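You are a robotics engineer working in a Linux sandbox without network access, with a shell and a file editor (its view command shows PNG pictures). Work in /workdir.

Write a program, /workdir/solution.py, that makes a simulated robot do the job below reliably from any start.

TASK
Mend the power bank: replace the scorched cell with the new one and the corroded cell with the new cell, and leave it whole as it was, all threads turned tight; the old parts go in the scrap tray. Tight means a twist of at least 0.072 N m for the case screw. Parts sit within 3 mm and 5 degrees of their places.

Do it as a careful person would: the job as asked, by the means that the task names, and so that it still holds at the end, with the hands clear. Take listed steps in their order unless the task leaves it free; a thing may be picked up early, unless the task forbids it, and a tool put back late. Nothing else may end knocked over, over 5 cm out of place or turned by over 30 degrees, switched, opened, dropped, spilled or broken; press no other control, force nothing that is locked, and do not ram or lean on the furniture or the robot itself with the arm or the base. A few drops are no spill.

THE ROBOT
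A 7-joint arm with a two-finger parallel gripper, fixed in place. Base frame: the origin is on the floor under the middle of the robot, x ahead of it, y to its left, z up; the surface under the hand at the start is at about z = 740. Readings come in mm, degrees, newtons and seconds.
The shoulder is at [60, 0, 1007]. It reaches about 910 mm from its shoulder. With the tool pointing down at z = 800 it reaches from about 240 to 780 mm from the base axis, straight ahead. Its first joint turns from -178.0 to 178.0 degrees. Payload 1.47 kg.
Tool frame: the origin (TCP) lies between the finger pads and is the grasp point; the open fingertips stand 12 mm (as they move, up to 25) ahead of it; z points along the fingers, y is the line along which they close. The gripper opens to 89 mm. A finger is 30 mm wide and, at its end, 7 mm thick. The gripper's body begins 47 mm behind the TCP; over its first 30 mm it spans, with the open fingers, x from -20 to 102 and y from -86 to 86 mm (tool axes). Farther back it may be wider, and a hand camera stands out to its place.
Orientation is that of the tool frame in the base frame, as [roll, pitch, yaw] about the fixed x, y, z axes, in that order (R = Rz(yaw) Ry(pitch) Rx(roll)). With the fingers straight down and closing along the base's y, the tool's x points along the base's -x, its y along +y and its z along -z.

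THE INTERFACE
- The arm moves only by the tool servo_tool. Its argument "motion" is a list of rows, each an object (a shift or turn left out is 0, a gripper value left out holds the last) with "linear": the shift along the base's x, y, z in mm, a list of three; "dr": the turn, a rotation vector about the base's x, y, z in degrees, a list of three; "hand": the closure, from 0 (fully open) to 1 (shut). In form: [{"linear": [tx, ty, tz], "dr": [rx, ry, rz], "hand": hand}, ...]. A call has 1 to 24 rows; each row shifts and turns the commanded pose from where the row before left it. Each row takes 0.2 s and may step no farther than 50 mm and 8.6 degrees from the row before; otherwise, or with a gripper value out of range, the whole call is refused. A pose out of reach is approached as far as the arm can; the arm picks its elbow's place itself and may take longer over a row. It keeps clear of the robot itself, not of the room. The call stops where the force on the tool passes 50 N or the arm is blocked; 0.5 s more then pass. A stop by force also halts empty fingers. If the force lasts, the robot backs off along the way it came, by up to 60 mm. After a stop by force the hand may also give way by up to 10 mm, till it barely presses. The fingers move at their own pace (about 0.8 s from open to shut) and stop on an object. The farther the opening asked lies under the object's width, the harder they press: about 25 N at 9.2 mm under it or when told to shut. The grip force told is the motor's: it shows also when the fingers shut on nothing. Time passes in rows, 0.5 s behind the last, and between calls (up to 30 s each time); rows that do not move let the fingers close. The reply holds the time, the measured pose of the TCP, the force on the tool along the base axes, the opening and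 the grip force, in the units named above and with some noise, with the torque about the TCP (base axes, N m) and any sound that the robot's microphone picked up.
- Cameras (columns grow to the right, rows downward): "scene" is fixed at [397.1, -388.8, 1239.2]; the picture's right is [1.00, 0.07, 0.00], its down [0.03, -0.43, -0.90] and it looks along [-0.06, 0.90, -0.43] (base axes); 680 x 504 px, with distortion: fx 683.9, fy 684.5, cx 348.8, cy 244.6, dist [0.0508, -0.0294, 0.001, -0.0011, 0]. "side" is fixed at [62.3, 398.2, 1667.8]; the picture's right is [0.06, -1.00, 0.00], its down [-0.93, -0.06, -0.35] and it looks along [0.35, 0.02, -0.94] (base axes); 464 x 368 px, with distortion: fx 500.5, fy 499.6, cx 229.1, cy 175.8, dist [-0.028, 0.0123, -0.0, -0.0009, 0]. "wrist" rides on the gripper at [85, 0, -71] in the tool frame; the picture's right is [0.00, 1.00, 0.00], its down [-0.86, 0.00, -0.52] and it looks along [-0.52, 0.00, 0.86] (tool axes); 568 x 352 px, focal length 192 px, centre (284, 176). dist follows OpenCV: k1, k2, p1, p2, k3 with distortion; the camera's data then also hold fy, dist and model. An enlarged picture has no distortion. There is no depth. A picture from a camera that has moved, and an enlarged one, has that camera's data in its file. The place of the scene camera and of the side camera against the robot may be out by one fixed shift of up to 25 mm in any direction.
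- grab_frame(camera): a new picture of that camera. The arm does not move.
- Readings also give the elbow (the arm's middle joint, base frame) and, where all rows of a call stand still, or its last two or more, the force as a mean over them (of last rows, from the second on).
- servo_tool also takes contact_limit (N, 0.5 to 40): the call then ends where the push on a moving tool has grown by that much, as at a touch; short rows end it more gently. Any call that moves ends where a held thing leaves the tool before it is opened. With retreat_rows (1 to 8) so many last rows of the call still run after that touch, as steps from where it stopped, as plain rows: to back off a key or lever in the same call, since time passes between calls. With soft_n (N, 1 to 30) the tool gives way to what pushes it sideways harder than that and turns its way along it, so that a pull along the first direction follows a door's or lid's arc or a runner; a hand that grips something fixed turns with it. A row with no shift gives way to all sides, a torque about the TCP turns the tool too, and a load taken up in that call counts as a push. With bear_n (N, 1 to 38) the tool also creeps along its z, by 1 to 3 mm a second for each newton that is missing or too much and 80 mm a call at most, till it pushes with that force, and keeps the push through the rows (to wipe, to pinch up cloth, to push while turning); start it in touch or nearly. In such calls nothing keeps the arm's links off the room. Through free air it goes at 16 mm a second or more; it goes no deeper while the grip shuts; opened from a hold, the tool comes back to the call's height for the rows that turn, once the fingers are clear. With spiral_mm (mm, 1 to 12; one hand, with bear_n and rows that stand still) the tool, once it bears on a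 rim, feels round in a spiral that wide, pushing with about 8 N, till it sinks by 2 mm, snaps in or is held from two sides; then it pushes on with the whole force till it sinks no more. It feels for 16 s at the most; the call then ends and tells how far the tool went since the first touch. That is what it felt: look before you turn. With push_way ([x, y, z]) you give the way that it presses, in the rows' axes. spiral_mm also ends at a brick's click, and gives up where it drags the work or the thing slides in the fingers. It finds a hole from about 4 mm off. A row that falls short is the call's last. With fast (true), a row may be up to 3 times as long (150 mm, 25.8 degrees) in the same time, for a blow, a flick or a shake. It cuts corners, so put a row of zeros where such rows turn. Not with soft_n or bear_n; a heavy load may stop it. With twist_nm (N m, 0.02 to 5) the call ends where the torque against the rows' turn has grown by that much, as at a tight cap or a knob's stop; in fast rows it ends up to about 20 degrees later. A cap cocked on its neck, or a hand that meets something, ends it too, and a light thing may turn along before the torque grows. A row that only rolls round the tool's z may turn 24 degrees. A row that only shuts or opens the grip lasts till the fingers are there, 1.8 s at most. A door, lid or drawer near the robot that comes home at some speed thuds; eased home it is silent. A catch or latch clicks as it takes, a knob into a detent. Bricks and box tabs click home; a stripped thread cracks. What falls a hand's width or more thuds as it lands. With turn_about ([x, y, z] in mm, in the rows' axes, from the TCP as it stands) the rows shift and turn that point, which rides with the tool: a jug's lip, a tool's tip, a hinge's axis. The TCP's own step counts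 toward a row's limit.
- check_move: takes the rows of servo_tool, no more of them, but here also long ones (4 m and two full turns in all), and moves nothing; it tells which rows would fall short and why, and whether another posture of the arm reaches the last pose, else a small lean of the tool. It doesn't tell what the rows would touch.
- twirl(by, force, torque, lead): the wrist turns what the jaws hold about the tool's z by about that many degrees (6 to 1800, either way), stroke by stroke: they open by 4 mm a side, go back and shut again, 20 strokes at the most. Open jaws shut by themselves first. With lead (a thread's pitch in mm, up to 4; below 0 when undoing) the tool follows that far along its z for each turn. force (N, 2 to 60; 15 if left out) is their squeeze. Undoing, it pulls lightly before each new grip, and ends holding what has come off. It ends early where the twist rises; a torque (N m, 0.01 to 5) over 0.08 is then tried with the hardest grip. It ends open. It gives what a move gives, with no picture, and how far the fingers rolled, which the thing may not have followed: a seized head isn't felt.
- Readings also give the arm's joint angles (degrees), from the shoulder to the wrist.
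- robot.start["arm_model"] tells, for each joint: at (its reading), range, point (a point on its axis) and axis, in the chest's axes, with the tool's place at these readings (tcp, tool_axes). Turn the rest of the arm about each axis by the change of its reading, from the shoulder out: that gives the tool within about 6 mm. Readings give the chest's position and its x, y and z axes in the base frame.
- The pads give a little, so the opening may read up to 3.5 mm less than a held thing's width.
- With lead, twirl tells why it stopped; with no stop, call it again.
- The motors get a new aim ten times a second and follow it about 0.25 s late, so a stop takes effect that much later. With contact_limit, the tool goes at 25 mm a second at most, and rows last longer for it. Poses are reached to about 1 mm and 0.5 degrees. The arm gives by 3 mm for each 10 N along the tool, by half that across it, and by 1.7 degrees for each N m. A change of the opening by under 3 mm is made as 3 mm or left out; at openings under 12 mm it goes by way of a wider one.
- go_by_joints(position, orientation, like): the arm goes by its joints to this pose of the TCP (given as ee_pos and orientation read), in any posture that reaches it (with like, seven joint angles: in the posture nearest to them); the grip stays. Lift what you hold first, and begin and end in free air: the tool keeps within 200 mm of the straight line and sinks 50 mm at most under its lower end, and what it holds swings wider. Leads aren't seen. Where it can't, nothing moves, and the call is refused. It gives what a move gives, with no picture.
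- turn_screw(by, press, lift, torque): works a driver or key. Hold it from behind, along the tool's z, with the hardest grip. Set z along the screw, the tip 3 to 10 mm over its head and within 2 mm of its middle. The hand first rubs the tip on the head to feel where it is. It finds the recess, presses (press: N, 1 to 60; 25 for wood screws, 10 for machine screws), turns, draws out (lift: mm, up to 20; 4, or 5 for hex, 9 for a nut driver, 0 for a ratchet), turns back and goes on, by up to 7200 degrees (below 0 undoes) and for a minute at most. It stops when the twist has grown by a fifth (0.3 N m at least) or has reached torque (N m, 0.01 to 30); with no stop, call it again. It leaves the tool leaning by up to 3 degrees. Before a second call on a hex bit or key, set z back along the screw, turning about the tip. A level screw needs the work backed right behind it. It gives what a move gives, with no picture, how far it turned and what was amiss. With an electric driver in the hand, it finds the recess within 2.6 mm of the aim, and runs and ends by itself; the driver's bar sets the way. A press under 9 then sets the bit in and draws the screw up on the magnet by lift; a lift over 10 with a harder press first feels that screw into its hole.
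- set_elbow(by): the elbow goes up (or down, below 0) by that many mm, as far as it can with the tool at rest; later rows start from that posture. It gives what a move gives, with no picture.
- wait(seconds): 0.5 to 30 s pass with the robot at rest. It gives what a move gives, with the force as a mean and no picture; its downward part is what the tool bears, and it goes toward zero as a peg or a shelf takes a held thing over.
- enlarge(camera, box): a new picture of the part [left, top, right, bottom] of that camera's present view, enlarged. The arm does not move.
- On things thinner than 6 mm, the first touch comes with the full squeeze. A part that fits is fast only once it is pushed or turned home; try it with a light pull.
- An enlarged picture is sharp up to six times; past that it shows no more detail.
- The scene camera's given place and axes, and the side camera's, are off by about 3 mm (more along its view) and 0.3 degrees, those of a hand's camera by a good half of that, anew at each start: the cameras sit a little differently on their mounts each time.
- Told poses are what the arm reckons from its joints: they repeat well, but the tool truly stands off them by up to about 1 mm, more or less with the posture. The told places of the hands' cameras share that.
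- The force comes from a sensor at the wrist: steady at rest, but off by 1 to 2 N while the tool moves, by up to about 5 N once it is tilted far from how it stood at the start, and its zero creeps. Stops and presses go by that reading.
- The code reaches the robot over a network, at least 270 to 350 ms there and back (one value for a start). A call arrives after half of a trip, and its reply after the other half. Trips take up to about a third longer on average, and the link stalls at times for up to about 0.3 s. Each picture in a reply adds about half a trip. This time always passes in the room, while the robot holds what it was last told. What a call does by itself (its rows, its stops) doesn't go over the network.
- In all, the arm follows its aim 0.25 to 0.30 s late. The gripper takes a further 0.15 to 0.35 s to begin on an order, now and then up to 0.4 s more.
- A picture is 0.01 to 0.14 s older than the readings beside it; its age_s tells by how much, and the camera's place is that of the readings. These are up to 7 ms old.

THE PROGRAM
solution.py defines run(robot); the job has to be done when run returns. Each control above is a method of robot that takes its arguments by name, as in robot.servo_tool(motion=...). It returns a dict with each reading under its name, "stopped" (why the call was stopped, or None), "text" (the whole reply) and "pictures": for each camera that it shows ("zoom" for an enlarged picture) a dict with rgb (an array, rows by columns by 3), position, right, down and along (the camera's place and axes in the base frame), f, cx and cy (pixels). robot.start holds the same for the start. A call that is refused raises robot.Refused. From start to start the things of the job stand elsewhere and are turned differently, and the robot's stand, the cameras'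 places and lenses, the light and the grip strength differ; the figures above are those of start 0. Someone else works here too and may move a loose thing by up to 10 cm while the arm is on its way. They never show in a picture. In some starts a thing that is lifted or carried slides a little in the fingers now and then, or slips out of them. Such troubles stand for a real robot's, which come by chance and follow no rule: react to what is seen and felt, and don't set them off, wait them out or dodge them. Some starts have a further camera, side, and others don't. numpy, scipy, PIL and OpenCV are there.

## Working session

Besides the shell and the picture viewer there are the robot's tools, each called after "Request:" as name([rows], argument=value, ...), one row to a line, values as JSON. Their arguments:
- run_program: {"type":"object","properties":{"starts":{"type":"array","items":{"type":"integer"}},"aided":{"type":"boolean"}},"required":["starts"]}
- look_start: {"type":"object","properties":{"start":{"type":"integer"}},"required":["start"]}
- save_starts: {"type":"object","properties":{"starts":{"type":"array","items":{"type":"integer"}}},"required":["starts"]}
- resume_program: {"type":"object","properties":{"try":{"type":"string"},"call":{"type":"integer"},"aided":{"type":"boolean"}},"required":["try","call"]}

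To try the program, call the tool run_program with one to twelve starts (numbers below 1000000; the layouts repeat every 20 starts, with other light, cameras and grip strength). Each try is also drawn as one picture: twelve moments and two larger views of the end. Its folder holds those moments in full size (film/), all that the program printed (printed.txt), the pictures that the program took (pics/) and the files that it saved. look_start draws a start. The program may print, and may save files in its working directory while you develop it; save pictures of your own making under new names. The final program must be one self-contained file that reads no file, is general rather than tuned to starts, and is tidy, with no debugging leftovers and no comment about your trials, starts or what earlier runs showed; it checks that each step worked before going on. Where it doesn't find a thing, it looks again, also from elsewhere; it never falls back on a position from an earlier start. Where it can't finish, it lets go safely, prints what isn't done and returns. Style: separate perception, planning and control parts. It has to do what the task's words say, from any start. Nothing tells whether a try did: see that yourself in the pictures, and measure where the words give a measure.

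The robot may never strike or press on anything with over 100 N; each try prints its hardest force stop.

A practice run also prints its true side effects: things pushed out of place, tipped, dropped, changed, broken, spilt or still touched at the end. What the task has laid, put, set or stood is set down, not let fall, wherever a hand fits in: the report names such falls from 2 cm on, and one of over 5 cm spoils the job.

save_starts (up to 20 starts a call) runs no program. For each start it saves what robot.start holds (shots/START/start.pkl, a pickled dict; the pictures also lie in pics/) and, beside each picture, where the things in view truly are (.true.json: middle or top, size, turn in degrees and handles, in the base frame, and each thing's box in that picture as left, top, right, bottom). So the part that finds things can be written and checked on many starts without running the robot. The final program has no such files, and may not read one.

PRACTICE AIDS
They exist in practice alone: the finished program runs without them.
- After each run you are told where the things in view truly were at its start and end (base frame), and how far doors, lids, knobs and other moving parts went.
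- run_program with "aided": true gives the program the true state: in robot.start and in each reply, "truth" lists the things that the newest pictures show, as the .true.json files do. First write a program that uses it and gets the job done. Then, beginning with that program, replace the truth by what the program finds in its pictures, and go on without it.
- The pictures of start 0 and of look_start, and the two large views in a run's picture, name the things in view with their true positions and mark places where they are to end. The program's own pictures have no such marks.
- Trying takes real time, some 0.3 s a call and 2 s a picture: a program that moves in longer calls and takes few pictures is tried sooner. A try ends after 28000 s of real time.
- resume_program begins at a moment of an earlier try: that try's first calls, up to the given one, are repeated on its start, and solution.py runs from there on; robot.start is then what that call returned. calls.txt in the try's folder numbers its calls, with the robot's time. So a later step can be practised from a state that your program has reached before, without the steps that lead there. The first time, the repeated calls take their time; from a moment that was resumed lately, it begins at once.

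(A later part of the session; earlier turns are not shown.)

```bash
cd /workdir && cat src/d_planning.py src/e_control.py
```

```text
# ======================================================================================================================
# Planning: reach and routes
# ======================================================================================================================

def wrist_after(wrist, start, goal):
    """The last joint's angle once the tool has gone from start to goal the way round that keeps it nearest 0."""
    swing = wrap(bearing(goal.p - SHOULDER) - bearing(start.p - SHOULDER))
    return wrap(wrist + swing - (goal.yaw - start.yaw))


def route(start, goal, wrist, step, angle=8.0):
    """Poses on the straight line to goal, no more than step and angle apart, and the last joint's angle at the end."""
    end = wrist_after(wrist, start, goal)
    spin = wrist + wrap(bearing(goal.p - SHOULDER) - bearing(start.p - SHOULDER)) - end
    lean = turn_of(turn([0, 0, -spin]) @ goal.R @ start.R.T)
    way = goal.p - start.p
    n = int(np.ceil(max(1, length(way) / step, (abs(spin) + length(lean)) / angle)))
    return [Pose(start.p + t * way, turn([0, 0, t * spin]) @ turn(t * lean) @ start.R)
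            for t in np.arange(1, n + 1) / n], end


def camera_over(point, yaw, z):
    """The upright tool pose at height z that has its camera straight over the point."""
    return Pose.down((*point[:2], z), yaw).nudged((-CAMERA.p[0], 0, 0))


def within(point, radius):
    """The point, drawn in to this distance from the shoulder's axis."""
    out = (point - SHOULDER) * [1, 1, 0]
    return point - unit(out) * max(0.0, length(out) - radius)


def stretch(tool):
    """How far the wrist is from the shoulder."""
    axis = tool.R[:, 2]
    out = tool.p - WRIST_BEHIND * axis - SHOULDER
    return length(out - WRIST_ASIDE * unit(out - (out @ axis) * axis))


def reachable(tool):
    return stretch(tool) < STRETCH and length((tool.p - WRIST_BEHIND * tool.R[:, 2] - SHOULDER)[:2]) > 190


def drawn_in(tool):
    """The pose, shifted towards the robot till the arm reaches it."""
    while stretch(tool) >= STRETCH and length((tool.p - SHOULDER)[:2]) > 300:
        tool = tool.shifted(-3 * unit((tool.p - SHOULDER) * [1, 1, 0]))
    return tool


class Terrain:
    """The height of what stands on the table, widened by a margin, on a grid in the fixture's frame."""

    STEP, SIZE = 1.0, 1100

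    def __init__(self, bench, without=None, margin=2):
        self.frame = bench.fixture
        heights = np.zeros((self.SIZE, self.SIZE), np.float32)
        blocks = [self.frame.inv()(box.skin()) for box in bench.boxes(without) + bench.backdrop()]
        for corners in sorted(blocks, key=lambda corners: corners[:, 2].max()):
            cv2.fillConvexPoly(heights, cv2.convexHull(self.cells(corners)), float(corners[:, 2].max()))
        self.heights = cv2.dilate(heights, cv2.getStructuringElement(cv2.MORPH_ELLIPSE, (2 * margin + 1,) * 2))

    def cells(self, points):
        return np.clip(np.round(points[:, :2] / self.STEP) + self.SIZE // 2, 0, self.SIZE - 1).astype(np.int32)

    def clearance(self, pose, points):
        """How far these points, given in the pose's frame, can go straight down."""
        points = (self.frame.inv() * pose)(points)
        column, row = self.cells(points).T
        return float((points[:, 2] - self.heights[row, column]).min())


def detours(frame, start, goal):
    """Ways from start to goal, as lists of stops: straight, and round the front of the fixture."""
    across, front = frame.R[:, 0], -frame.R[:, 1]
    past = np.clip(frame.inv()(goal.p)[0], -115, 115) - frame.inv()(start.p)[0]
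    for out, back in product((0, 35, 70), repeat=2):
        yield start.shifted(out * front), goal.shifted(back * front), goal
        if out and not back:
            yield start.shifted(out * front), start.shifted(out * front + past * across), goal


def low_route(terrain, points, start, goal, wrist, margin=12.0):
    """Poses that take the points just clear over the terrain to above goal: up, across and down, each only once."""
    options = []
    for stops in detours(terrain.frame, start, goal):
        poses, angle = [start], wrist
        for stop in stops:
            leg, angle = route(poses[-1], stop, angle, 4, 2)
            poses += leg
        floor = np.array([pose.p[2] - terrain.clearance(pose, points) + margin for pose in poses])
        floor[[0, -1]] = np.maximum(floor[[0, -1]], (start.p[2], goal.p[2]))
        hill = maximum_filter1d(np.minimum(np.maximum.accumulate(floor), np.maximum.accumulate(floor[::-1])[::-1]), 5)
        index = np.arange(len(hill))
        poses = [pose.at_height(z) for pose, z in zip(poses, (hill - 8.0 * np.abs(index[:, None] - index)).max(1))]
        cost = sum(300 + (pose(points[::7])[:, 2].min() - terrain.frame.p[2]) ** 2
                   + 1e5 * (stretch(pose) > STRETCH) for pose in poses)
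        options.append((cost, poses, poses[-1].at_height(floor[-1])))
    _, poses, end = min(options, key=lambda option: option[0])
    rows = route(start, poses[0], wrist, 8)[0] + poses[:1]
    for pose, following in zip(poses[1:], poses[2:]):
        if length(following.p - rows[-1].p) > 16 or length(turn_of(following.R @ rows[-1].R.T)) > 6:
            rows.append(pose)
    return rows + poses[-1:] + route(poses[-1], end, 0, 8)[0]


# ======================================================================================================================
# Planning: holds and places
# ======================================================================================================================

class Hold:
    """A way to hold a part: the tool's pose in the part's frame, the width there and the opening to come with."""

    def __init__(self, tool, width, room=12.0):
        self.tool, self.width, self.opening = tool, width, width + room


def from_above(point, yaw, lean=0.0, depth=12.0):
    """The tool with the point between its pads, depth ahead of the TCP, leaned round the line that they close along."""
    return Pose.down(point, yaw).nudged((0, 0, 0), (0, lean, 0)).nudged((0, 0, -depth))


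def holds(part):
    """The ways to hold a part, the best first."""
    leans = (0, 4, -4, 8, -8, 14, -14, 22, -22)
    if isinstance(part, Cover):
        return [Hold(from_above((0, 0, 43), yaw), 2 * COVER_HALF[1], 14) for yaw in (180, 0)]
    if isinstance(part, Board):
        return [Hold(from_above((0, 0, 16.3), yaw), COIL_WIDTH) for yaw in (180, 0)]
    if isinstance(part, Driver):
        return [Hold(from_above((0, part.offset[1], 70), 0, lean), HANDLE_WIDTH, 20) for lean in leans]
    return [Hold(from_above((0, 0, 58), 180, lean), 2 * CELL_RADIUS) for lean in leans]


def spins(part, pose):
    """The poses that are the same as this one for the part."""
    angles = sorted(range(-165, 181, 15), key=lambda a: (a % 90 > 0, abs(a))) if isinstance(part, Cell) else [0]
    return [pose.nudged((0, 0, 0), (0, 0, angle)) for angle in angles]


def choose_hold(part, places, terrain):
    """A hold that is free both where the part is and at one of the places: (hold, the part's pose, place), or None."""
    for hold in holds(part):
        hand = hand_points(hold.opening)

        def free(pose):
            tool = pose * hold.tool
            return (tool.R[2, 2] < -0.45 and reachable(tool) and reachable(tool.raised(45))
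                    and terrain.clearance(tool, hand) > 0.8)

        start = next(filter(free, spins(part, part.pose)), None)
        place = start and next((pose for place in places for pose in filter(free, spins(part, place))), None)
        if place:
            return hold, start, place
    return None


def table_places(bench, part, half, aside=0.0, count=6):
    """Frames on the bare table for something of this half size, in line with the fixture, the best first.

    They lie near to the part and, as far as there is room, at least aside from the fixture's middle along it.
    """
    points, room = bench.table
    shape, step = points.shape[:2], length(points[0, 1] - points[0, 0])
    points, room = points.reshape(-1, 3), room.ravel()
    for box in bench.boxes(part):
        local = box.pose.inv()(points)
        beyond = np.maximum(np.maximum(box.low - local, local - box.high), 0) @ box.pose.R.T
        room = np.minimum(room, np.linalg.norm(beyond[:, :2], axis=1))
    axis = np.arange(-20, 21) * step
    grid = np.stack(np.meshgrid(axis, axis, [0.0]), -1)[:, :, 0] @ bench.fixture.R
    footprint = np.all(np.abs(grid[..., :2]) <= half, axis=-1).astype('uint8')
    room = cv2.erode(room.reshape(shape).astype(np.float32), footprint).ravel()
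    flat = bench.fixture.inv()(points)
    out = np.linalg.norm((points - SHOULDER)[:, :2], axis=1)
    merit = (np.minimum(room, 36) - 0.04 * np.linalg.norm((points - part.middle)[:, :2], axis=1)
             - 0.15 * np.maximum(aside - np.abs(flat[:, 0]), 0) - 30 * (flat[:, 1] > 0))
    merit[(room < 15) | (out < 240) | (out > 660)] = -np.inf
    places = []
    while len(places) < count and np.isfinite(merit.max()):
        places.append(bench.fixture.nudged(flat[merit.argmax()]))
        merit[np.linalg.norm(points - places[-1].p, axis=1) < 40] = -np.inf
    return places


def tray_places(bench, cell):
    """Places for a cell in the tray, away from what is in it already."""
    others = [part.middle for part in bench.parts if part is not cell and bench.in_tray(part)]
    points = bench.tray([(x, y, TRAY_FLOOR) for x, y in ((-22, 0), (22, 0), (0, -18), (0, 18))])
    return [Pose(point, bench.fixture.R) for point in points
            if all(length((point - other)[:2]) > 40 for other in others)]


# ======================================================================================================================
# Control: the arm and its camera
# ======================================================================================================================

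LOOKOUT = TABLE + 335  # TCP height at which the hand is over everything on the table
CLEAR = TABLE + 120    # height at which the empty hand passes over the parts and the screwdriver


class Arm:
    """Moves the tool. tool is its measured pose, aim the pose that its last order stands for."""

    def __init__(self, robot):
        self.robot = robot
        self.holding = None
        self.read(robot.start)
        self.forget_aim()

    def read(self, reply):
        self.tool = Pose(reply['ee_pos'], Rotation.from_euler('xyz', reply['orientation'], degrees=True).as_matrix())
        self.gap = reply['finger_gap']
        self.force = np.array(reply['contact_force'])
        self.wrist = reply['joint angles'][6]
        self.stopped = reply.get('stopped') or ''

    def call(self, name, **arguments):
        self.read(getattr(self.robot, name)(**arguments))
        if self.stopped:
            self.forget_aim()
        if self.holding and (self.gap < self.holding - 4 or 'left the tool' in self.stopped):
            self.holding = None
            raise Setback('it slipped out of the fingers')

    def forget_aim(self):
        self.aim, self.readings = self.tool, 1

    def learn_aim(self):
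        """Averages the joints' sticking out of aim; in free air only."""
        if length(self.tool.p - self.aim.p) > 2.5:
            return self.forget_aim()
        self.readings = min(self.readings + 1, 4)
        self.aim = Pose(self.aim.p + (self.tool.p - self.aim.p) / self.readings,
                        turn(turn_of(self.tool.R @ self.aim.R.T) / self.readings) @ self.aim.R)

    def follow(self, poses, gap=None, **options):
        """Runs one row for each pose. Returns whether it got through."""
        for first in range(0, len(poses), 24):
            rows = []
            for pose in poses[first:first + 24]:
                shift, spin = np.round(pose.p - self.aim.p, 1), np.round(turn_of(pose.R @ self.aim.R.T), 1)
                self.aim = Pose(self.aim.p + shift, turn(spin) @ self.aim.R)
                rows.append({'linear': shift.tolist(), 'dr': spin.tolist()})
            if gap is not None:
                rows[0]['hand'] = float(np.clip(1 - gap / WIDEST, 0, 1))
            self.call('servo_tool', motion=rows, **options)
            if self.stopped:
                return False
        return True

    def travel(self, poses, gap=None, **options):
        """Follows the poses through free air."""
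        if not self.follow(poses, gap, **options):
            raise Setback('the hand met something on its way')
        self.learn_aim()

    def move(self, *goals, step=35.0, gap=None, **options):
        """Goes through the goals in straight lines, in free air."""
        poses, wrist = [self.aim], self.wrist
        for goal in goals:
            more, wrist = route(poses[-1], goal, wrist, step)
            poses += more + [goal]
        self.travel(poses[1:], gap, **options)

    def go(self, goal, gap=None, height=CLEAR):
        """Takes the empty hand up, across and down to goal."""
        start, hand = self.aim, hand_points(0)
        below = max(pose.p[2] - pose(hand)[:, 2].min() for pose in (start, goal))
        top = max(height + below, min(goal.p[2], start.p[2]))
        if length((goal.p - start.p)[:2]) > 8 or length(turn_of(goal.R @ start.R.T)) > 5:
            if start.p[2] < top - 1:
                self.move(drawn_in(start.at_height(top)))
            return self.move(drawn_in(goal.at_height(max(top, goal.p[2]))), drawn_in(goal), gap=gap)
        self.move(drawn_in(goal), gap=gap)

    def rise(self, height, step=8.0):
        self.move(drawn_in(self.aim.raised(height)), step=step)

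    def settle(self, goal, tolerance=0.3, tries=8):
        """Comes to rest at goal. The joints stick, so each new try begins with a short way up and out."""
        for k in range(tries):
            if length(self.tool.p - goal.p) < tolerance * (1 + k / tries):
                break
            self.move(goal.shifted(turn([0, 0, 137 * k]) @ (2.5, 0, 3 + k % 3)), goal)

    def feel(self, depth, step=0.6):
        """Goes slowly down by this depth or till something pushes back. Returns whether something did."""
        return not self.follow(route(self.aim, self.aim.raised(-depth), self.wrist, step)[0], contact_limit=2.5)

    def spiral(self, width):
        """Bears lightly on what is under the tool and feels round till it sinks in."""
        self.call('servo_tool', motion=[{}] * 3, bear_n=5, spiral_mm=width, push_way=[0, 0, -1])
        self.forget_aim()

    def roll(self, angle, rise=0.0):
        """Turns the tool round its own axis, anticlockwise seen from above."""
        n = int(np.ceil(abs(angle) / 23.5))
        if not self.follow([self.aim.nudged((0, 0, -t * rise), (0, 0, -t * angle)) for t in np.arange(1, n + 1) / n]):
            raise Setback('the hand met something as it turned')

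    def open(self, gap):
        self.holding = None
        self.call('servo_tool', motion=[{'hand': float(np.clip(1 - gap / WIDEST, 0, 1))}])

    def shut(self, width, tolerance=2.5):
        """Shuts the fingers on something of this width."""
        self.open(0)
        if abs(self.gap - width) > tolerance:
            raise Setback(f'the fingers shut to {self.gap:.0f} mm, not to {width:.0f}')

    def grasp(self, width):
        """Shuts the fingers on a part and watches it from then on."""
        self.shut(width, 2.5 + width / 20)
        self.holding = self.gap

    def rest(self):
        self.call('wait', seconds=0.5)


class Eyes:
    """Takes pictures with the hand camera and knows how its told place, its mount and its colours are off."""

    SIZE, FOCAL = np.array([568.0, 352.0]), 192.0

    def __init__(self, arm):
        self.arm = arm
        self.errors, self.mount, self.white = [], np.zeros(6), None

    def view(self, picture):
        told, nominal = told_camera(picture), self.arm.tool * CAMERA
        self.errors.append([*(told.p - nominal.p), *turn_of(told.R @ nominal.R.T)])
        error = np.median(self.errors, axis=0)
        camera = Pose(told.p - error[:3], turn(-error[3:]) @ told.R)
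        tool = camera * CAMERA.inv()
        return View(picture, camera.nudged(self.mount[:3], self.mount[3:]), self.white,
                    gripper_boxes(tool, self.arm.gap), tool)

    def wide(self):
        return self.view(self.arm.robot.grab_frame(camera='wrist')['pictures']['wrist'])

    def close(self, points, margin=8.0):
        """A picture enlarged to the points."""
        local = (self.arm.tool * CAMERA).inv()(points).reshape(-1, 3)
        depth = np.maximum(local[:, 2:], 20)
        low = self.SIZE / 2 + self.FOCAL * ((local[:, :2] - margin) / depth).min(0)
        high = self.SIZE / 2 + self.FOCAL * ((local[:, :2] + margin) / depth).max(0)
        half = self.SIZE / 2 * np.clip(((high - low) / self.SIZE).max(), 1 / 6, 1)
        if half[0] > 0.45 * self.SIZE[0]:
            return self.wide()
        middle = np.clip((low + high) / 2, half, self.SIZE - half)
        reply = self.arm.robot.enlarge(camera='wrist', box=[*(middle - half).tolist(), *(middle + half).tolist()])
        return self.view(reply['pictures']['zoom'])

    def far(self):
        """New pictures of the fixed cameras."""
        robot = self.arm.robot
        pictures = [robot.grab_frame(camera=name)['pictures'][name]
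                    for name in ('scene', 'side') if name in robot.start['pictures']]
        return [View(picture, told_camera(picture)) for picture in pictures]
```

```bash
cd /workdir && cat src/f_skills.py
```

```text
# ======================================================================================================================
# Control: looking for things
# ======================================================================================================================

def over(frame, x, y, z, yaw=90):
    """The upright tool at a place given in a frame."""
    return frame * Pose.down((x, y, z), yaw)


class Scout:
    """Takes the hand camera to where it sees things, and notes them on the bench."""

    def __init__(self, arm):
        self.arm, self.eyes = arm, Eyes(arm)
        self.bench = Bench(self.locate())

    def locate(self):
        """Finds the fixture: from the fixed cameras first, then from above."""
        def places():
            yield from (pose.p for pose in fixture_candidates(self.eyes.far() + [self.eyes.wide()]))
            yield from (SHOULDER + turn([0, 0, a]) @ (480, 0, 0) for a in (30, -10, 70, -50))

        for near in places():
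            near = within(near, 600)
            self.arm.go(camera_over(near, bearing(near - SHOULDER), LOOKOUT), WIDEST, LOOKOUT - 25)
            view = self.eyes.wide()
            frame = find_fixture(view, near)
            if frame:
                self.eyes.white = table_white(view, frame)
                return frame
        raise Trouble('the power bank is not to be found')

    def overviews(self):
        """Pictures of the whole bench, each from another place."""
        for x, y in ((0, -20), (-160, 70), (160, 70), (-160, -100), (160, -100)):
            self.arm.go(over(self.bench.fixture, x, y, LOOKOUT - TABLE), WIDEST)
            yield self.eyes.wide()

    def survey(self):
        bench = self.bench
        for view in self.overviews():
            bench.table = bench.table or bare_table(view, bench.fixture)
            bench.holder = bench.holder or spot_holder(view, bench.fixture)
            bench.tray = bench.tray or find_tray(view, bench.fixture, 420)
            if bench.holder and bench.tray:
                return
        raise Trouble('the new cells or the scrap tray are not to be found')

    def calibrate(self):
        """Calibrates the hand camera on the closed bank and feels the height of the cover."""
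        arm, bench, views = self.arm, self.bench, []
        for yaw in (90, 180, 0):
            arm.go(over(bench.case, 0, 0, 170, yaw))
            views.append(self.eyes.close(np.vstack([Box.upright(bench.case, FIXTURE_HALF, FIXTURE_TOP, 20).skin(),
                                                    Box.upright(bench.case, COVER_HALF, COVER_TOP, 90).skin()]), 6))
        cameras = [view.camera for view in views]
        _, fixture, case, _ = calibrate(views, cameras, bench.fixture, 3.0)
        top = COVER_TOP + finger_tip(15)
        arm.go(over(case, 0, 0, top + 10), 15)
        touched = arm.feel(20)
        fixture = fixture.at_height(arm.tool.p[2] - top)
        arm.rise(10)
        self.eyes.mount, bench.fixture, bench.case, share = calibrate(views, cameras, fixture, LEVEL)
        if not touched or share < 0.5:
            raise Trouble('the power bank does not look as it should')
        bench.holder, bench.tray = (pose.at_height(bench.fixture.p[2]) for pose in (bench.holder, bench.tray))

    def look_at_holder(self):
        bench = self.bench
        for x, y in ((0, -90), (0, -60), (-30, -45), (30, -75)):
            near = bench.holder
            self.arm.go(over(near, x, y, 190))
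            holder = find_holder(self.eyes.close(Box.upright(near, (80, 90), HOLDER_TOP).skin()), near)
            bench.holder = holder or near
            if holder and length(holder.p - near.p) < 5:
                return
        raise Trouble('the block with the new cells is not to be found')

    def look_at_case(self):
        bench = self.bench
        for x, y in ((0, -60), (-20, -40), (20, -75)):
            self.arm.go(over(bench.case, x, y, 150))
            case = find_case(self.eyes.close(Box.upright(bench.case, CASE_HALF, STANDOFF_TOP, POST_TOP).skin()),
                             bench.case)
            if case:
                bench.case = case
                return
        raise Trouble('the open case does not look as it should')

    def look_at_cells(self, wanted):
        """The kinds of the cells in the sockets, from the first side from which they seem as wanted(kinds)."""
        case = self.bench.case
        for x, yaw in ((0, 90), (0, -90), (25, 90)):
            self.arm.go(over(case, x, 0, 150, yaw))
            kinds = cell_kinds(self.eyes.close(Box.upright(case, (55, 10), POST_TOP, DECK).skin()), self.bench)
            if wanted(kinds):
                return kinds
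        raise Trouble(f'the cells in the case seem to be {kinds}')

    def look_at_cover(self, cover):
        """Measures the cover on the case, and the case by it."""
        for x, y in ((0, -50), (20, -30)):
            self.arm.go(over(cover.pose, x, y, 120))
            if self.sight(cover):
                self.bench.case = Pose.level(cover.pose.p, cover.pose.yaw).at_height(self.bench.fixture.p[2])
                return
        raise Trouble('the cover does not sit on the case')

    def glance_at_tray(self, cells):
        """Looks for the tray from where the hand is; cells in it go along. Returns whether it was seen."""
        bench = self.bench
        tray = find_tray(self.eyes.wide(), bench.tray, 130)
        if tray and length(tray.p - bench.tray.p) > 6:
            for cell in filter(bench.in_tray, cells):
                cell.pose = tray * bench.tray.inv() * cell.pose
            bench.tray = tray
        return tray is not None

    def look_at_tray(self, cells):
        for x, y in ((0, -70), (80, -100), (-80, -100)):
            self.arm.go(over(Pose(self.bench.tray.p, self.bench.fixture.R), x, y, 240))
            if self.glance_at_tray(cells):
                return
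        raise Trouble('the scrap tray is not to be found')

    def look_at_driver(self, driver):
        """Measures how the screwdriver stands in its hole. Returns whether it does."""
        holder = self.bench.holder
        tip, yaw = holder((*DRIVER_HOLE, HOLDER_FLOOR)), holder.yaw + 90
        cap = tip + (DRIVER_LENGTH - 11) * UP
        for _ in range(2):
            self.arm.go(camera_over(cap, yaw, TABLE + 150), HANDLE_WIDTH + 20)
            found = find_cap(self.eyes.close(cap, 40), cap, yaw)
            if not found or length((found.p - tip)[:2]) > 12:
                return False
            cap = found.p
        driver.pose = Pose(tip, found.R)
        driver.offset = driver.pose.inv()(cap) * [1, 1, 0]
        return True

    def sight(self, part):
        """Measures a part anew from where the hand is. Returns whether it is about where it was thought to be."""
        pose = find_resting(self.eyes.close(part.skin(part.pose), 10), part, self.bench.boxes(part))
        part.pose = pose or part.pose
        return pose is not None

    def in_hand(self, part, held):
        """A held part's pose in the tool's frame, which was held when last known, or None."""
        pose = self.arm.tool * held
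        view = self.eyes.close(np.vstack([part.skin(pose), part.skin(pose.raised(-15))]))
        return find_held(view, part, held, self.bench.boxes(part))

    def hunt(self, part):
        """Finds a part that is not where it was."""
        for yaw in (180, 270, 0, 90):
            self.arm.go(Pose.down((*part.middle[:2], TABLE + 190), self.bench.fixture.yaw + yaw).nudged((15, 0, 0)),
                        WIDEST)
            self.eyes.wide()
        raise Trouble(f'the {part.name} is not to be found')


# ======================================================================================================================
# Control: moving parts
# ======================================================================================================================

class Carrier:
    """Picks parts up and puts them down. held is the part's pose in the tool's frame."""

    def __init__(self, scout):
        self.scout, self.arm, self.bench = scout, scout.arm, scout.bench
        self.hold = self.held = None

    def persist(self, part, step):
        """Does a step with a part, and after a setback finds the part again and starts the step anew."""
        for _ in range(6):
            try:
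                if part.lost:
                    self.scout.hunt(part)
                return step()
            except Setback as setback:
                print(f'The {part.name}: {setback}.')
                self.let_go(part)
                part.lost = True
        raise Trouble(f'the {part.name} could not be handled')

    def hover(self, part):
        """The tool pose over the hold from which the fingers clear the part."""
        grip = part.pose * self.hold.tool
        return grip.raised(part.skin(part.pose)[:, 2].max() + 15 - grip(hand_points(0))[:, 2].min())

    def pick(self, part, places):
        """Takes the part in a hold that suits one of the places, and returns that place."""
        arm = self.arm
        plan = choose_hold(part, places, Terrain(self.bench, part))
        if not plan:
            raise Setback('there is no way to grip it')
        self.hold, part.pose, place = plan
        arm.go(self.hover(part), self.hold.opening)
        if not isinstance(part, Driver) and not self.scout.sight(part):
            raise Setback('it is not where it was')
        grip, empty = part.pose * self.hold.tool, arm.force[2]
        arm.move(grip.at_height(arm.aim.p[2]))
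        arm.move(grip.raised(3), step=5, contact_limit=4)
        arm.move(grip)
        arm.grasp(self.hold.width)
        self.held = self.hold.tool.inv().shifted(arm.tool.inv()(grip.p) * [1, 0, 1])
        arm.rise(7, 3)
        if isinstance(part, Cover) and empty - arm.force[2] > 2.0:
            arm.feel(10)
            self.release(part, part.pose)
            raise Stuck('the cover does not come off')
        return place

    def carry(self, part, place):
        """Takes the held part low over the bench to a little above the place."""
        arm = self.arm
        points = np.vstack([part.skin(self.held, 4), hand_points(arm.gap)])
        arm.travel(low_route(Terrain(self.bench, part), points, arm.aim, place * self.held.inv(), arm.wrist))

    def check_grip(self, part):
        """Looks whether the part has slid in the fingers."""
        seen = self.scout.in_hand(part, self.held)
        if seen is None:
            self.arm.rest()
            raise Setback('it has moved too far in the fingers')
        if np.abs(part.skin(seen) - part.skin(self.held)).max() > 2:
            self.held = seen

    def lower(self, part, place, slack, check):
        """Lowers the part till it bears. Where that is too early, it checks the grip and feels round for the way in."""
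        arm = self.arm
        for width in (0, 4, 4, 7):
            self.carry(part, place)
            goal = place * self.held.inv()
            arm.move(goal.at_height(arm.aim.p[2]))
            if not arm.feel(arm.aim.p[2] - goal.p[2] + 8, 1.2):
                raise Setback('nothing bears it')
            if width and arm.tool.p[2] - goal.p[2] > slack:
                arm.spiral(width)
            if arm.tool.p[2] - goal.p[2] <= slack:
                return
            arm.rise(5)
            check(part)
        raise Setback('it does not go into its place')

    def release(self, part, place):
        self.arm.open(self.hold.opening)
        part.pose, self.held = place, None
        self.arm.rise(self.hover(part).p[2] - self.arm.aim.p[2])

    def put(self, part, place, slack=2.5):
        self.lower(part, place, slack, self.check_grip)
        self.release(part, place)
        if not self.scout.sight(part):
            raise Setback('it did not stay where it was put')

    def let_go(self, part):
        """Frees the hand; what it still holds is set down first."""
        arm = self.arm
        with suppress(Setback):
            for place in table_places(self.bench, part, (70, 30), count=1) if arm.holding else ():
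                self.carry(part, Pose(place.p - 100 * UP, (arm.tool * self.held).R))
        with suppress(Setback):
            if arm.holding:
                arm.feel(arm.tool.p[2] - TABLE, 1.2)
        if self.held:
            part.pose, self.held = arm.tool * self.held, None
        if self.hold:
            arm.open(max(arm.gap, self.hold.opening))
        arm.rise(max(10, CLEAR + 25 - arm.tool.p[2]))

    def park(self, part):
        """Sets the cover or the board aside on the table."""
        def step():
            place = self.pick(part, table_places(self.bench, part, part.half, 150))
            self.carry(part, place.raised(15))
            self.check_grip(part)
            self.put(part, place, 5)

        self.persist(part, step)

    def scrap(self, cell, others):
        """Puts a cell in the tray."""
        def step():
            if self.bench.in_tray(cell):
                return
            self.scout.look_at_tray(others)
            place = self.pick(cell, tray_places(self.bench, cell))
            for _ in range(3):
                tray = self.bench.tray
                self.carry(cell, place.raised(TRAY_TOP + 6))
                if not self.scout.glance_at_tray(others):
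                    raise Setback('the tray is gone')
                if self.bench.tray is tray:
                    break
                place = Pose((self.bench.tray * tray.inv())(place.p), place.R)
            self.put(cell, place, 20)

        self.persist(cell, step)

    def mount(self, part, x, z):
        """Puts a part in its place in the case, given in the case's frame. The grip is checked in front of it."""
        def step():
            self.scout.look_at_case()
            place = self.pick(part, [self.bench.case.nudged((x, 0, z))])
            self.carry(part, place.shifted(self.bench.case.R @ (0, -58, 50 - z)))
            self.check_grip(part)
            self.put(part, place)

        self.persist(part, step)


# ======================================================================================================================
# Control: the screws
# ======================================================================================================================

class Screws:
    """Turns the two screws of the cover: with the fingers while they run freely, with the screwdriver where not."""

    STROKE, TIGHT = 240.0, 0.2

    def __init__(self, carrier, cover, driver):
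        self.carrier, self.scout, self.arm, self.bench = carrier, carrier.scout, carrier.arm, carrier.bench
        self.cover, self.driver = cover, driver

    def above(self, x, z):
        """The tool over a screw with its wrist in the middle of its range and its fingertips z over the cover."""
        goal = over(self.bench.case, x, 0, COVER_TOP + z)
        return goal.nudged((0, 0, 0), (0, 0, -wrist_after(self.arm.wrist, self.arm.aim, goal)))

    def height(self, x):
        """How far a screw stands out of its seat, by touch."""
        seated = self.above(x, HEAD_HEIGHT + finger_tip(0))
        self.arm.go(seated.raised(THREAD + 7), 0, COVER_TOP + TABLE + 12)
        self.arm.feel(THREAD + 9)
        height = self.arm.tool.p[2] - seated.p[2]
        self.arm.rise(10)
        return height

    def twiddle(self, x, way, height, strokes):
        """Turns a screw that stands out by height with the fingers: way 1 undoes it, -1 does it up."""
        arm, lead = self.arm, way * PITCH * self.STROKE / 360
        levels = np.clip(height - 1.8 + lead * np.arange(strokes), 0.4, 3.0)
        goal = self.above(x, finger_tip(HEAD_WIDTH))
        arm.go(goal.raised(16), 16, COVER_TOP + TABLE + 12)
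        arm.move(goal.raised(levels[0] + 2), step=4, contact_limit=4)
        arm.move(goal.raised(levels[0]))
        arm.settle(goal.raised(levels[0]))
        for k, level in enumerate(levels):
            arm.roll(-way * self.STROKE / (1 if k else 2), goal.p[2] + level - arm.aim.p[2])
            before = arm.force
            arm.shut(HEAD_WIDTH)
            arm.roll(way * self.STROKE, 0.6 * lead)
            push = (arm.force - before) * [1, 1, 0]
            arm.open(15)
            if length(push) > 1.5:
                arm.move(arm.aim.shifted(min(0.15, 0.7 / length(push)) * push))
        arm.rise(16, 5)

    def by_hand(self, x, way, height):
        """Turns a screw till it is free or seated. Returns how far it still has to go."""
        end = THREAD if way > 0 else 0.0
        for _ in range(3):
            before, strokes = height, abs(end - height) / PITCH * 360 / self.STROKE
            try:
                self.twiddle(x, way, height, max(1, int(strokes + 1.8 if way > 0 else strokes)))
            except Setback as setback:
                print(f'A screw: {setback}.')
                self.arm.open(16)
                self.arm.rise(20, 5)
                self.scout.look_at_cover(self.cover)
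                before = -way * THREAD + end
            height = self.height(x)
            if way * (end - height) < 0.7 or way * (height - before) < 0.7:
                break
        return way * (end - height)

    def undo(self):
        for x in SCREWS:
            left = self.by_hand(x, 1, 0.0)
            if left > 1.5:
                self.with_driver([x], -1)
                left = self.by_hand(x, 1, THREAD - left)
            if left > 1.5:
                raise Trouble('a screw does not come undone')

    def do_up(self):
        self.scout.look_at_cover(self.cover)
        for x in SCREWS:
            self.by_hand(x, -1, THREAD)
        self.with_driver(SCREWS, 1)

    def upright(self, x, z):
        """The screwdriver's pose with its tip z over the cover, and the hand camera looking along the cover."""
        return self.bench.case.nudged((x, 0, COVER_TOP + z), (0, 0, 180))

    def measure_tip(self, driver):
        """Finds the held screwdriver's tip: how far out by a touch on the cover, and where across in a picture."""
        arm, carrier = self.arm, self.carrier
        for x in (0, -8, 8):
            carrier.carry(driver, self.upright(x, 10))
            if not arm.feel(22):
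                raise Setback('its tip is not to be felt')
            reach = (arm.tool.inv() * self.bench.case)((x, 0, COVER_TOP))[2]
            arm.rise(3)
            tip = find_tip(self.scout.eyes.close(arm.tool((0, 0, reach)), 18), reach)
            if tip is not None:
                carrier.held = Pose(tip, carrier.held.R)
                return
        raise Setback('its tip is not to be seen')

    def drive(self, x, way):
        """Tightens a screw (way 1) or breaks it loose (way -1) with the held screwdriver."""
        arm, carrier = self.arm, self.carrier
        for k in range(6):
            if k:
                self.measure_tip(self.driver)
            start = self.upright(x, HEAD_HEIGHT + 7)
            carrier.carry(self.driver, start)
            goal = start * carrier.held.inv()
            arm.move(goal, step=5)
            arm.settle(goal, 0.4)
            arm.call('turn_screw', by=720 if way > 0 else -150, press=10, lift=4, torque=self.TIGHT * (1.5 - way / 2))
            arm.forget_aim()
            tip = self.upright(x, HEAD_HEIGHT - RECESS).inv()((arm.tool * carrier.held).p)
            tight = 'twist' in arm.stopped and tip[2] < 1.6 and length(tip[:2]) < 4
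            arm.rise(15, 3)
            if tight or way < 0:
                return
        raise Trouble('a screw does not get tight')

    def with_driver(self, screws, way):
        """Fetches the screwdriver, drives the screws and puts it back."""
        carrier, driver, left = self.carrier, self.driver, list(screws)

        def step():
            self.scout.look_at_cover(self.cover)
            if not self.scout.look_at_driver(driver):
                raise Setback('it is not in its hole')
            if not left:
                return
            home = driver.pose
            carrier.pick(driver, [self.upright(0, 10)])
            self.measure_tip(driver)
            while left:
                self.drive(left[0], way)
                left.pop(0)
            self.measure_tip(driver)
            carrier.lower(driver, home, 5, self.measure_tip)
            carrier.release(driver, home)
            if not self.scout.look_at_driver(driver):
                raise Setback('it did not stay in its hole')

        carrier.persist(driver, step)
```

```bash
cd /workdir && cat src/g_job.py; cat dev/xs.py dev/util.py dev/build.py dev/ed.py; ls dev tmp
```

```text
# ======================================================================================================================
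# The job
# ======================================================================================================================

class Job:
    def __init__(self, robot):
        self.arm = Arm(robot)
        self.steps = [('finding the things', self.prepare),
                      ('opening the case', self.open_case),
                      ('replacing the scorched cell', lambda: self.replace('scorched')),
                      ('replacing the corroded cell', lambda: self.replace('corroded')),
                      ('closing the case', self.close_case),
                      ('tightening the screws', lambda: self.screws.do_up()),
                      ('the last check', self.check)]
        self.scout = self.bench = self.carrier = self.screws = self.cover = self.board = None
        self.kinds, self.cells, self.spares, self.scrapped = [], [], [], []

    def prepare(self):
        self.scout = scout = Scout(self.arm)
        self.bench = bench = scout.bench
        self.carrier = Carrier(scout)
        scout.survey()
        scout.calibrate()
        scout.look_at_holder()
        self.cover = bench.add(Cover('cover', bench.case.raised(DECK)))
        self.board = bench.add(Board('board', bench.case.raised(POST_TOP)))
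        self.cells = [bench.add(Cell('cell', bench.socket(x), 'good')) for x in SOCKETS]
        self.spares = [bench.add(Cell('new cell', bench.holder.nudged((*hole, HOLDER_FLOOR)), 'good'))
                       for hole in CELL_HOLES]
        driver = bench.add(Driver('screwdriver', bench.holder.nudged((*DRIVER_HOLE, HOLDER_FLOOR), (0, 0, 90))))
        self.screws = Screws(self.carrier, self.cover, driver)

    def open_case(self):
        self.screws.undo()
        try:
            self.carrier.park(self.cover)
        except Stuck:
            self.scout.look_at_cover(self.cover)
            for x in SCREWS:
                self.screws.by_hand(x, 1, THREAD - 2)
            self.carrier.park(self.cover)
        self.carrier.park(self.board)
        self.scout.look_at_case()
        self.kinds = self.scout.look_at_cells(lambda kinds: kinds.count('scorched') == kinds.count('corroded') == 1)

    def replace(self, kind):
        k = self.kinds.index(kind)
        old, new = self.cells[k], self.spares.pop(0)
        old.name, old.colour, old.pose = f'{kind} cell', CELL_COLOURS[kind], self.bench.socket(SOCKETS[k])
        self.carrier.scrap(old, self.scrapped)
        self.scrapped.append(old)
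        self.carrier.mount(new, SOCKETS[k], SOCKET_FLOOR)

    def close_case(self):
        self.scout.look_at_cells(lambda kinds: all(kind == 'good' for kind in kinds))
        self.carrier.mount(self.board, 0, POST_TOP)
        self.carrier.mount(self.cover, 0, DECK)

    def check(self):
        self.scout.look_at_cover(self.cover)

    def withdraw(self):
        """Takes the hand clear of everything."""
        arm = self.arm
        with suppress(Setback):
            if arm.holding:
                arm.feel(arm.tool.p[2] - TABLE, 1.2)
        with suppress(Setback):
            arm.open(min(WIDEST, arm.gap + 12))
            arm.rise(max(10, TABLE + 230 - arm.tool.p[2]), 12)

    def mend(self):
        try:
            while self.steps:
                self.steps[0][1]()
                self.steps.pop(0)
        except (Trouble, Setback, self.arm.robot.Refused) as trouble:
            print(f'Stopped: {trouble}. Not done: {", ".join(name for name, _ in self.steps)}.')
        self.withdraw()


def run(robot):
    Job(robot).mend()
def _cook(o):
    if isinstance(o, list): return [_cook(q) for q in o]
    if isinstance(o, tuple) and o and isinstance(o[0], str):
        if o[0] == 'Pose': return Pose(o[1], o[2])
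        if o[0] == 'Box': return Box(_cook(o[1]), o[2], o[3])
        c = globals()[o[0]]; x = c.__new__(c); x.__dict__.update({k: _cook(v) for k, v in o[1].items()}); return x
    return o
def scene(job, p, zoom=6, cam='scene'):
    robot = job.arm.robot
    pic = robot.grab_frame(camera=cam)['pictures'][cam]; v = _S.get(cam) or View(pic, told_camera(pic)); _S[cam] = v
    c = v.project(np.array(p)); h = v.size / 2 / zoom; c = np.clip(c, h, v.size - h)
    pic = robot.enlarge(camera=cam, box=[*(c - h).tolist(), *(c + h).tolist()])['pictures']['zoom']; z = View(pic, told_camera(pic))
    cv2.imwrite(z.name + '_scene.jpg', z.raw[:, :, ::-1].astype('uint8'))
def restore(robot, run, name):
    """A Job with the state of that picture; the arm is where the resumed call left it."""
    robot.start = dict(robot.start, **robot._r.wait(seconds=0.5)); job = Job(robot)
    robot.start['pictures'] = {'scene': 0, 'wrist': 0}
    d = _pickle.load(open(f'/workdir/runs/{run}/v{name:03d}.pkl', 'rb'))
    b = job.bench = _S['bench'] = _cook(d['bench']); b.table = _pickle.load(open(f'/workdir/runs/{run}/table.pkl', 'rb'))
    s = job.scout = Scout.__new__(Scout); s.arm, s.eyes, s.bench = job.arm, Eyes(job.arm), b
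    s.eyes.errors, s.eyes.mount, s.eyes.white = d['eyes']
    job.carrier = Carrier(s); job.carrier.held = _cook(d['held']); job.kinds = d['kinds']
    job.cover, job.board = b.parts[:2]; job.cells = b.parts[2:7]; job.spares = b.parts[7:9]; job.driver = b.parts[9]
    job.screws = Screws(job.carrier, job.cover, job.driver)
    if job.carrier.held: job.arm.holding = job.arm.gap
    return job
def _which(robot, table):
    """The entry of table whose key (x, y) is the tool's place."""
    p = np.array(robot._r.wait(seconds=0.5)['ee_pos'])
    return table[min(table, key=lambda k: length(p[:2] - k))]
import sys,pickle,glob,os; sys.path.insert(0,'/workdir/dev')
import numpy as np,cv2
from scipy.spatial.transform import Rotation
np.set_printoptions(suppress=True,precision=2,linewidth=170)
def draw(view,items,up=1):
    im=cv2.resize(np.clip(view.rgb*140,0,255).astype(np.uint8)[:,:,::-1].copy(),None,fx=up,fy=up,interpolation=cv2.INTER_CUBIC)
    for pose,outline,boxes in items:
        P=pose(outline.points); k=view.shows(P,boxes)
        for p in view.project(P[k]): cv2.circle(im,tuple(np.round(((p+.5)*up-.5)*16).astype(int)),10,(0,0,255),-1,cv2.LINE_AA,4)
    return im
def cook(o,ns):
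    if isinstance(o,list): return [cook(q,ns) for q in o]
    if isinstance(o,tuple) and o and isinstance(o[0],str):
        if o[0]=='Pose': return ns['Pose'](o[1],o[2])
        if o[0]=='Box': return ns['Box'](cook(o[1],ns),o[2],o[3])
        c=ns[o[0]]; x=c.__new__(c); x.__dict__.update({k:cook(v,ns) for k,v in o[1].items()}); return x
    return o
def ldv(f):
    d=pickle.load(open(f,'rb'))
    if 'camera' not in d:
        import sol_old as sol
        return sol.View(d['picture'],d['white'],d['mount'],d['tool'] and sol.Pose(*d['tool']),d['gap'])
    import sol; ns=sol.__dict__
    v=sol.View(d['picture'],cook(d['camera'],ns),d['white'],cook(d['boxes'],ns),cook(d['tool'],ns))
    v.bench=cook(d['bench'],ns); v.held=cook(d['held'],ns); v.who=d['who']; v.n=d['n']; v.name=os.path.basename(f)[:-4]
    t=os.path.dirname(f)+'/table.pkl'
    if v.bench and os.path.exists(t): v.bench.table=pickle.load(open(t,'rb'))
    return v
def pics(who,runs='02[1-9]_*'):
    """saved views whose log line has this text"""
    import re
    for d in sorted(glob.glob('/workdir/runs/'+runs)):
        if not os.path.exists(d+'/log.txt'): continue
        for m in re.finditer(r'pic (v\d+) (\S+)',open(d+'/log.txt').read()):
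            if re.search(who,m[2]):
                v=ldv(f'{d}/{m[1]}.pkl'); v.run=os.path.basename(d); yield v
def loc(v,p):
    q=v.bench.fixture.inv()*p; up=q.R[:,2]
    return f"{np.round(q.p,1)} y{q.yaw:.1f} up{np.round(up,2)}"
import sys,glob
src=''.join(open(f).read() for f in sorted(glob.glob('/workdir/src/*.py')))
open('/workdir/dev/sol.py','w').write(src)
if len(sys.argv)>1 and sys.argv[1]=='final': open('/workdir/solution.py','w').write(src)
elif len(sys.argv)>1: open('/workdir/solution.py','w').write(src+'\n\n'+open('/workdir/dev/hooks.py').read()+''.join('\n\n'+open(f).read() for f in sys.argv[2:]))
def sub(f,a,b):
    f='/workdir/src/'+[n for n in ('a_geometry.py','b_vision.py','c_finders.py','d_planning.py','e_control.py','f_skills.py','g_job.py') if n[0]==f][0]
    s=open(f).read(); assert s.count(a)==1,(f,a,s.count(a)); open(f,'w').write(s.replace(a,b))
dev:
__pycache__
build.py
core.py
ed.py
hooks.py
lg.sh
lib.py
mont.py
show.py
sol.py
sol_old.py
util.py
x1.py
x2.py
x3.py
x4.py
x5.py
x6.py
xs.py

tmp:
a.png
cal.py
cal2.py
col.py
hand.py
joint.py
lay.py
m0.png
m12.png
m18.png
m6.png
t1.py
t2.py
t3.py
t4.py
t5.py
truth.py
```

```bash
cd /workdir && cat dev/hooks.py dev/lg.sh dev/show.py; cat tmp/t5.py tmp/t4.py; ls runs | tail -50; nproc; free -g
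```

```text
import sys as _sys, pickle as _pickle, time as _time, os as _os, traceback as _tb, builtins as _bi
np.set_printoptions(suppress=True, precision=2, linewidth=220)
_LOG = open('log.txt', 'a'); _S = {'n': 0, 'pic': 0, 'job': None, 't': 0}
def log(*a): _bi.print(*a, file=_LOG, flush=True)
def print(*a): log('!!!', *a); _bi.print(f"#{_S['n']}", *a)
def _frame():
    return _S['bench'].fixture if 'bench' in _S else Pose()
def loc(p):
    if isinstance(p, Pose):
        q = _frame().inv() * p; up = q.R[:, 2] * np.sign(q.R[2, 2])
        return f"{np.round(q.p, 2)} y{q.yaw:.1f} t{np.round(np.degrees(np.arcsin(up[:2])), 1)}"
    return np.round(_frame().inv()(p), 2)
def _who(skip=2):
    f = _sys._getframe(skip); names = []
    while f and len(names) < 12:
        if not f.f_code.co_name.startswith(('_', '<')): names.append(f.f_code.co_name)
        f = f.f_back
    names = [n for n in names if n not in ('call', 'follow', 'run', 'fit_pose', 'mend', 'travel', 'move', 'view', 'close', 'wide', 'step', 'persist')]
    return '<'.join(names[:3])
class _Robot:
    def __init__(s, r): s._r = r; s.start = r.start; s.Refused = r.Refused
    def __getattr__(s, name):
        def _call(**k):
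            r = getattr(s._r, name)(**k); _S['n'] += 1
            known = {'stopped','text','t','ee_pos','orientation','contact_force','ft_torque','finger_gap','grip_force','joint angles','elbow',"joints allow a turn about the tool's z of",'chest position','chest axes','truth','pictures', 'mean force'}
            if 'ee_pos' in r and name not in ('grab_frame', 'enlarge'):
                tool = Pose(r['ee_pos'], Rotation.from_euler('xyz', r['orientation'], degrees=True).as_matrix()); _S['t'] = r['t']
                log(f"#{_S['n']} {r['t']:.0f}s {_who()}", loc(tool), 'F', np.round(_frame().R.T @ r['contact_force'], 1), 'T', np.round(_frame().R.T @ r['ft_torque'], 3).tolist(), 'g', r['finger_gap'], r['grip_force'], 'q7', round(r['joint angles'][6]),
                    ('STOP ' + r['stopped'][:100]) if r['stopped'] else '', {a: b for a, b in r.items() if a not in known and not a.startswith('stopped')} or '')
                if name == 'turn_screw': log('   text:', r['text'].split('ee_pos')[0][:300].replace('\n', ' | '), '...', r['text'][-200:].replace('\n', ' | '))
            elif name == 'check_move': log(f"#{_S['n']} check", r['text'][:200].replace('\n', ' '))
            _S['reply'] = r
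            return r
        return _call
def _raw(o):
    if isinstance(o, Pose): return ('Pose', o.p, o.R)
    if isinstance(o, Box): return ('Box', _raw(o.pose), o.low, o.high)
    if isinstance(o, (Part, Bench)): return (type(o).__name__, {k: _raw(v) for k, v in o.__dict__.items() if k != 'table' or _S.get('table')})
    if isinstance(o, list): return [_raw(q) for q in o]
    return o
_view_init = View.__init__
def _vi(self, picture, camera, white=None, boxes=(), tool=None):
    _view_init(self, picture, camera, white, boxes, tool); _S['pic'] += 1; self.name = f"v{_S['pic']:03d}"
    j = _S['job']; c = j and j.carrier; e = j and j.scout and j.scout.eyes
    if 'bench' in _S and _S['bench'].table and not _os.path.exists('table.pkl'): _pickle.dump(_S['bench'].table, open('table.pkl', 'wb'))
    _pickle.dump(dict(picture=dict(picture), camera=_raw(camera), white=white, boxes=_raw(list(boxes)), tool=_raw(tool), bench=_raw(_S.get('bench')), held=_raw(c and c.held), who=_who(), n=_S['n'],
                      eyes=e and (e.errors, e.mount, e.white), kinds=j and j.kinds), open(self.name + '.pkl', 'wb'))
    log(f"  #{_S['n']} pic", self.name, _who(), 'f', round(self.f))
View.__init__ = _vi
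_fit0 = fit
def fit(place, sigma, reaches):
    x, share = _fit0(place, sigma, reaches); ims = {}
    for view, camera, pose, outline, boxes in place(x):
        im = ims.setdefault(view.name, np.clip(view.rgb * 150, 0, 255).astype(np.uint8)[:, :, ::-1].copy())
        P = pose(outline.points)
        for p in view.project(P[view.shows(P, boxes)], camera): cv2.circle(im, tuple(np.round(p * 16).astype(int)), 8, (0, 0, 255), -1, cv2.LINE_AA, 4)
    for n, im in ims.items(): cv2.imwrite(f"{n}_{_who().split('<')[0]}.jpg", im)
    log('  fit', _who(), list(ims), 'x', x, 'share %.2f' % share)
    return x, share
_search0 = search
def search(view, *a, **k):
    r = _search0(view, *a, **k); log('  search', _who(), view.name, [(round(s, 2), loc(p)) for s, p in r]); return r
_job_init, _bench_init = Job.__init__, Bench.__init__
def _ji(self, robot): _S['job'] = self; _job_init(self, robot)
def _bi_(self, f): _S['bench'] = self; _bench_init(self, f)
Job.__init__, Bench.__init__ = _ji, _bi_
def truth(*names):
    r = _S['job'].arm.robot._r.grab_frame(camera='scene'); _S['n'] += 1
    for t in r.get('truth', []):
        if 'centre' in t and any(n in t['name'] for n in names): log('   TRUTH', t['name'], loc(t['centre']), t['size'], t['yaw'], t['tilt'], t['foot_top_z'])
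_run0 = run
def run(robot):
    try: _run0(_Robot(robot))
    except Exception: log(_tb.format_exc()); _bi.print(_tb.format_exc()[-600:])
    log('END', _S['t'])
    if 'bench' in _S:
        for p in _S['bench'].parts: log('   part', p.name, np.round(p.middle, 1), loc(p.pose))
def _spy(name):
    f = globals()[name]
    def _g(*a, **k):
        r = f(*a, **k); show = lambda r: loc(r) if isinstance(r, Pose) else ('hold', np.round(r.tool.p, 1), round(r.tool.tilt)) if isinstance(r, Hold) else [show(q) for q in r] if isinstance(r, (list, tuple)) else r
        log('  >', name, show(r)); return r
    globals()[name] = _g
for _n in ('cell_kinds', 'find_cap', 'find_tip', 'fit_pose', 'choose_hold'): _spy(_n)
def _spym(cls, name):
    f = getattr(cls, name)
    def _g(self, *a, **k):
        r = f(self, *a, **k); log('  >', name, r); return r
    setattr(cls, name, _g)
_spym(Screws, 'height')
#!/bin/bash
# lg.sh RUN FROM TO [width]: log lines between two call numbers, shortened
awk -v a=$2 -v b=$3 '{ if (match($0,/#[0-9]+/)) n=substr($0,RSTART+1,RLENGTH-1)+0; if (n>=a && n<=b) print }' /workdir/runs/$1/log.txt | sed -E 's/: the force on the tool changed.*//; s/STOP stopped in row/STOP/; s/\{.mean force.: (\[[^]]*\])\}/M\1/; s/ T \[[^,]*, [^,]*, ([^]]*)\]/ Tz \1/; s/ +/ /g; s/\[ /[/g; s/ \]/]/g; s/ f [0-9]+ \[568 352\]//; s/view<//; s/ q7 -?[0-9]+//' | cut -c1-${4:-170}
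import sys; sys.path.insert(0,'/workdir/dev')
from util import *; from mont import mont
# usage: show.py RUN COLS n n n ...   (fit overlay if there is one)
r=f'/workdir/runs/{sys.argv[1]}/'; ims=[]
for a in sys.argv[3:]:
    if ':' in a: rr,a=a.split(':'); r=f'/workdir/runs/{rr}/'
    raw=a.endswith('r'); lo,_,hi=a.rstrip('r').partition('-')
    for n in range(int(lo),int(hi or lo)+1):
        j=sorted(glob.glob(r+f'v{n:03d}_*.jpg'),key=os.path.getmtime)
        im=cv2.imread(j[-1]) if j and not raw else draw(ldv(r+f'v{n:03d}.pkl'),[])
        cv2.putText(im,f'{r.split("/")[-2]} {n}',(4,14),0,.5,(0,255,255),1); ims.append(im)
mont(ims,'/workdir/tmp/a.png',int(sys.argv[2]))
import sys,time; sys.path.insert(0,'/workdir/dev')
from util import *; from sol import *; import collections; from mont import mont
B=collections.defaultdict(list); ims=[]
for v in pics('^sight','02[127]_*'):
    def off(p):
        return length(v.project(p.middle)-v.size/2)+0.2*length(p.middle-v.camera.p)+(60 if p.name=='cell' else 0)+abs(v.f*p.height/length(p.middle-v.camera.p)-0)*0
    c=[p for p in v.bench.parts if not isinstance(p,Driver) and p.name!='cell']
    gap=2*min(abs(v.boxes[2].low[1]),abs(v.boxes[2].high[1]))
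    c=[p for p in c if isinstance(p,Cover)] if gap>40 or 'cover' in v.who else [p for p in c if isinstance(p,Board)] if gap<27 else [p for p in c if isinstance(p,Cell)]
    part=min(c,key=lambda p:length((p.middle-v.tool.p)[:2])); boxes=v.bench.boxes(part)
    s=part.shown(v,part.pose,boxes); B[part.name,v.who].append(round(s,2))
    if s<.25 and len(ims)<6 and ('027' in v.run) and (len(ims)%2==0)==('scor' in part.name):
        im=draw(v,[(part.pose,Outline(part.patches(part.pose.inv()(v.camera.p)),UP,UP,'any'),boxes)]); ims.append(im)
        P=part.pose(part.patches(part.pose.inv()(v.camera.p))); P=P[v.shows(P,boxes)]; print(v.run,part.name,np.percentile(v.colours(v.project(P)),[25,50,75],axis=0).round(2).tolist())
for k,d in B.items(): print(k,len(d),np.percentile(d,[0,10,50,100]))
mont(ims,'/workdir/tmp/a.png',3)
import sys,time; sys.path.insert(0,'/workdir/dev')
from util import *; from sol import *
rng=np.random.default_rng(0); import collections; B=collections.defaultdict(list); t0=time.time(); n=0
for v in pics('^in_hand','02[12]_*'):
    gap=2*min(abs(v.boxes[2].low[1]),abs(v.boxes[2].high[1])); P=v.bench.parts
    part=P[0] if gap>28 else P[1] if gap<15 else (P[7] if int(v.name[1:])<29 else P[8])
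    boxes=v.bench.boxes(part); h=find_held(v,part,v.held,boxes); n+=1
    if h is None: print(v.run,v.name,part.name,'NONE'); continue
    def diff(a,b):
        pad=b.inv()((0,0,12)); return np.r_[a(pad)-b(pad),turn_of(a.R@b.R.T)]
    d=diff(h,v.held); m=np.abs(part.skin(h)-part.skin(v.held)).max()
    if m>1.5: print(v.run,v.name,part.name,d.round(1),round(m,1),round(part.shown(v,v.tool*h,boxes),2))
    else: B[part.name].append(d)
    if n%3: continue
    drop,sw,dx=rng.uniform(0,20),rng.uniform(-15,15),rng.uniform(-3,3)
    g=h.swung((0,sw,0),np.array([0,0,12.])).shifted((dx,0,-drop)); h2=find_held(v,part,g,boxes); n0=1
    if h2 is None or np.abs(part.skin(h2)-part.skin(h)).max()>1.5: print('   synth fail',v.run,v.name,part.name,np.round([drop,sw,dx],1),h2 and diff(h2,h).round(1))
for k,d in B.items(): print(k,len(d),np.mean(d,0),np.std(d,0))
print((time.time()-t0)/n)
015_start15
015_start16
015_start18
015_start2
015_start5
015_start6
015_start9
016_start0
016_start12
017_start0
018_start0
018_start1
018_start10
018_start14
018_start2
018_start3
019_start3
020_start0
021_start10
021_start2
021_start4
021_start5
022_start20
022_start21
022_start23
022_start25
022_start26
022_start27
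022_start28
022_start29
022_start30
022_start31
022_start32
022_start33
023_start26
024_start28
025_start29
026_start21
027_start34
027_start35
027_start36
027_start37
027_start38
027_start39
027_start40
027_start41
027_start42
027_start43
027_start44
027_start46
2
               total        used        free      shared  buff/cache   available
Mem:               3           0           3           0           0           3
Swap:              0           0           0
```

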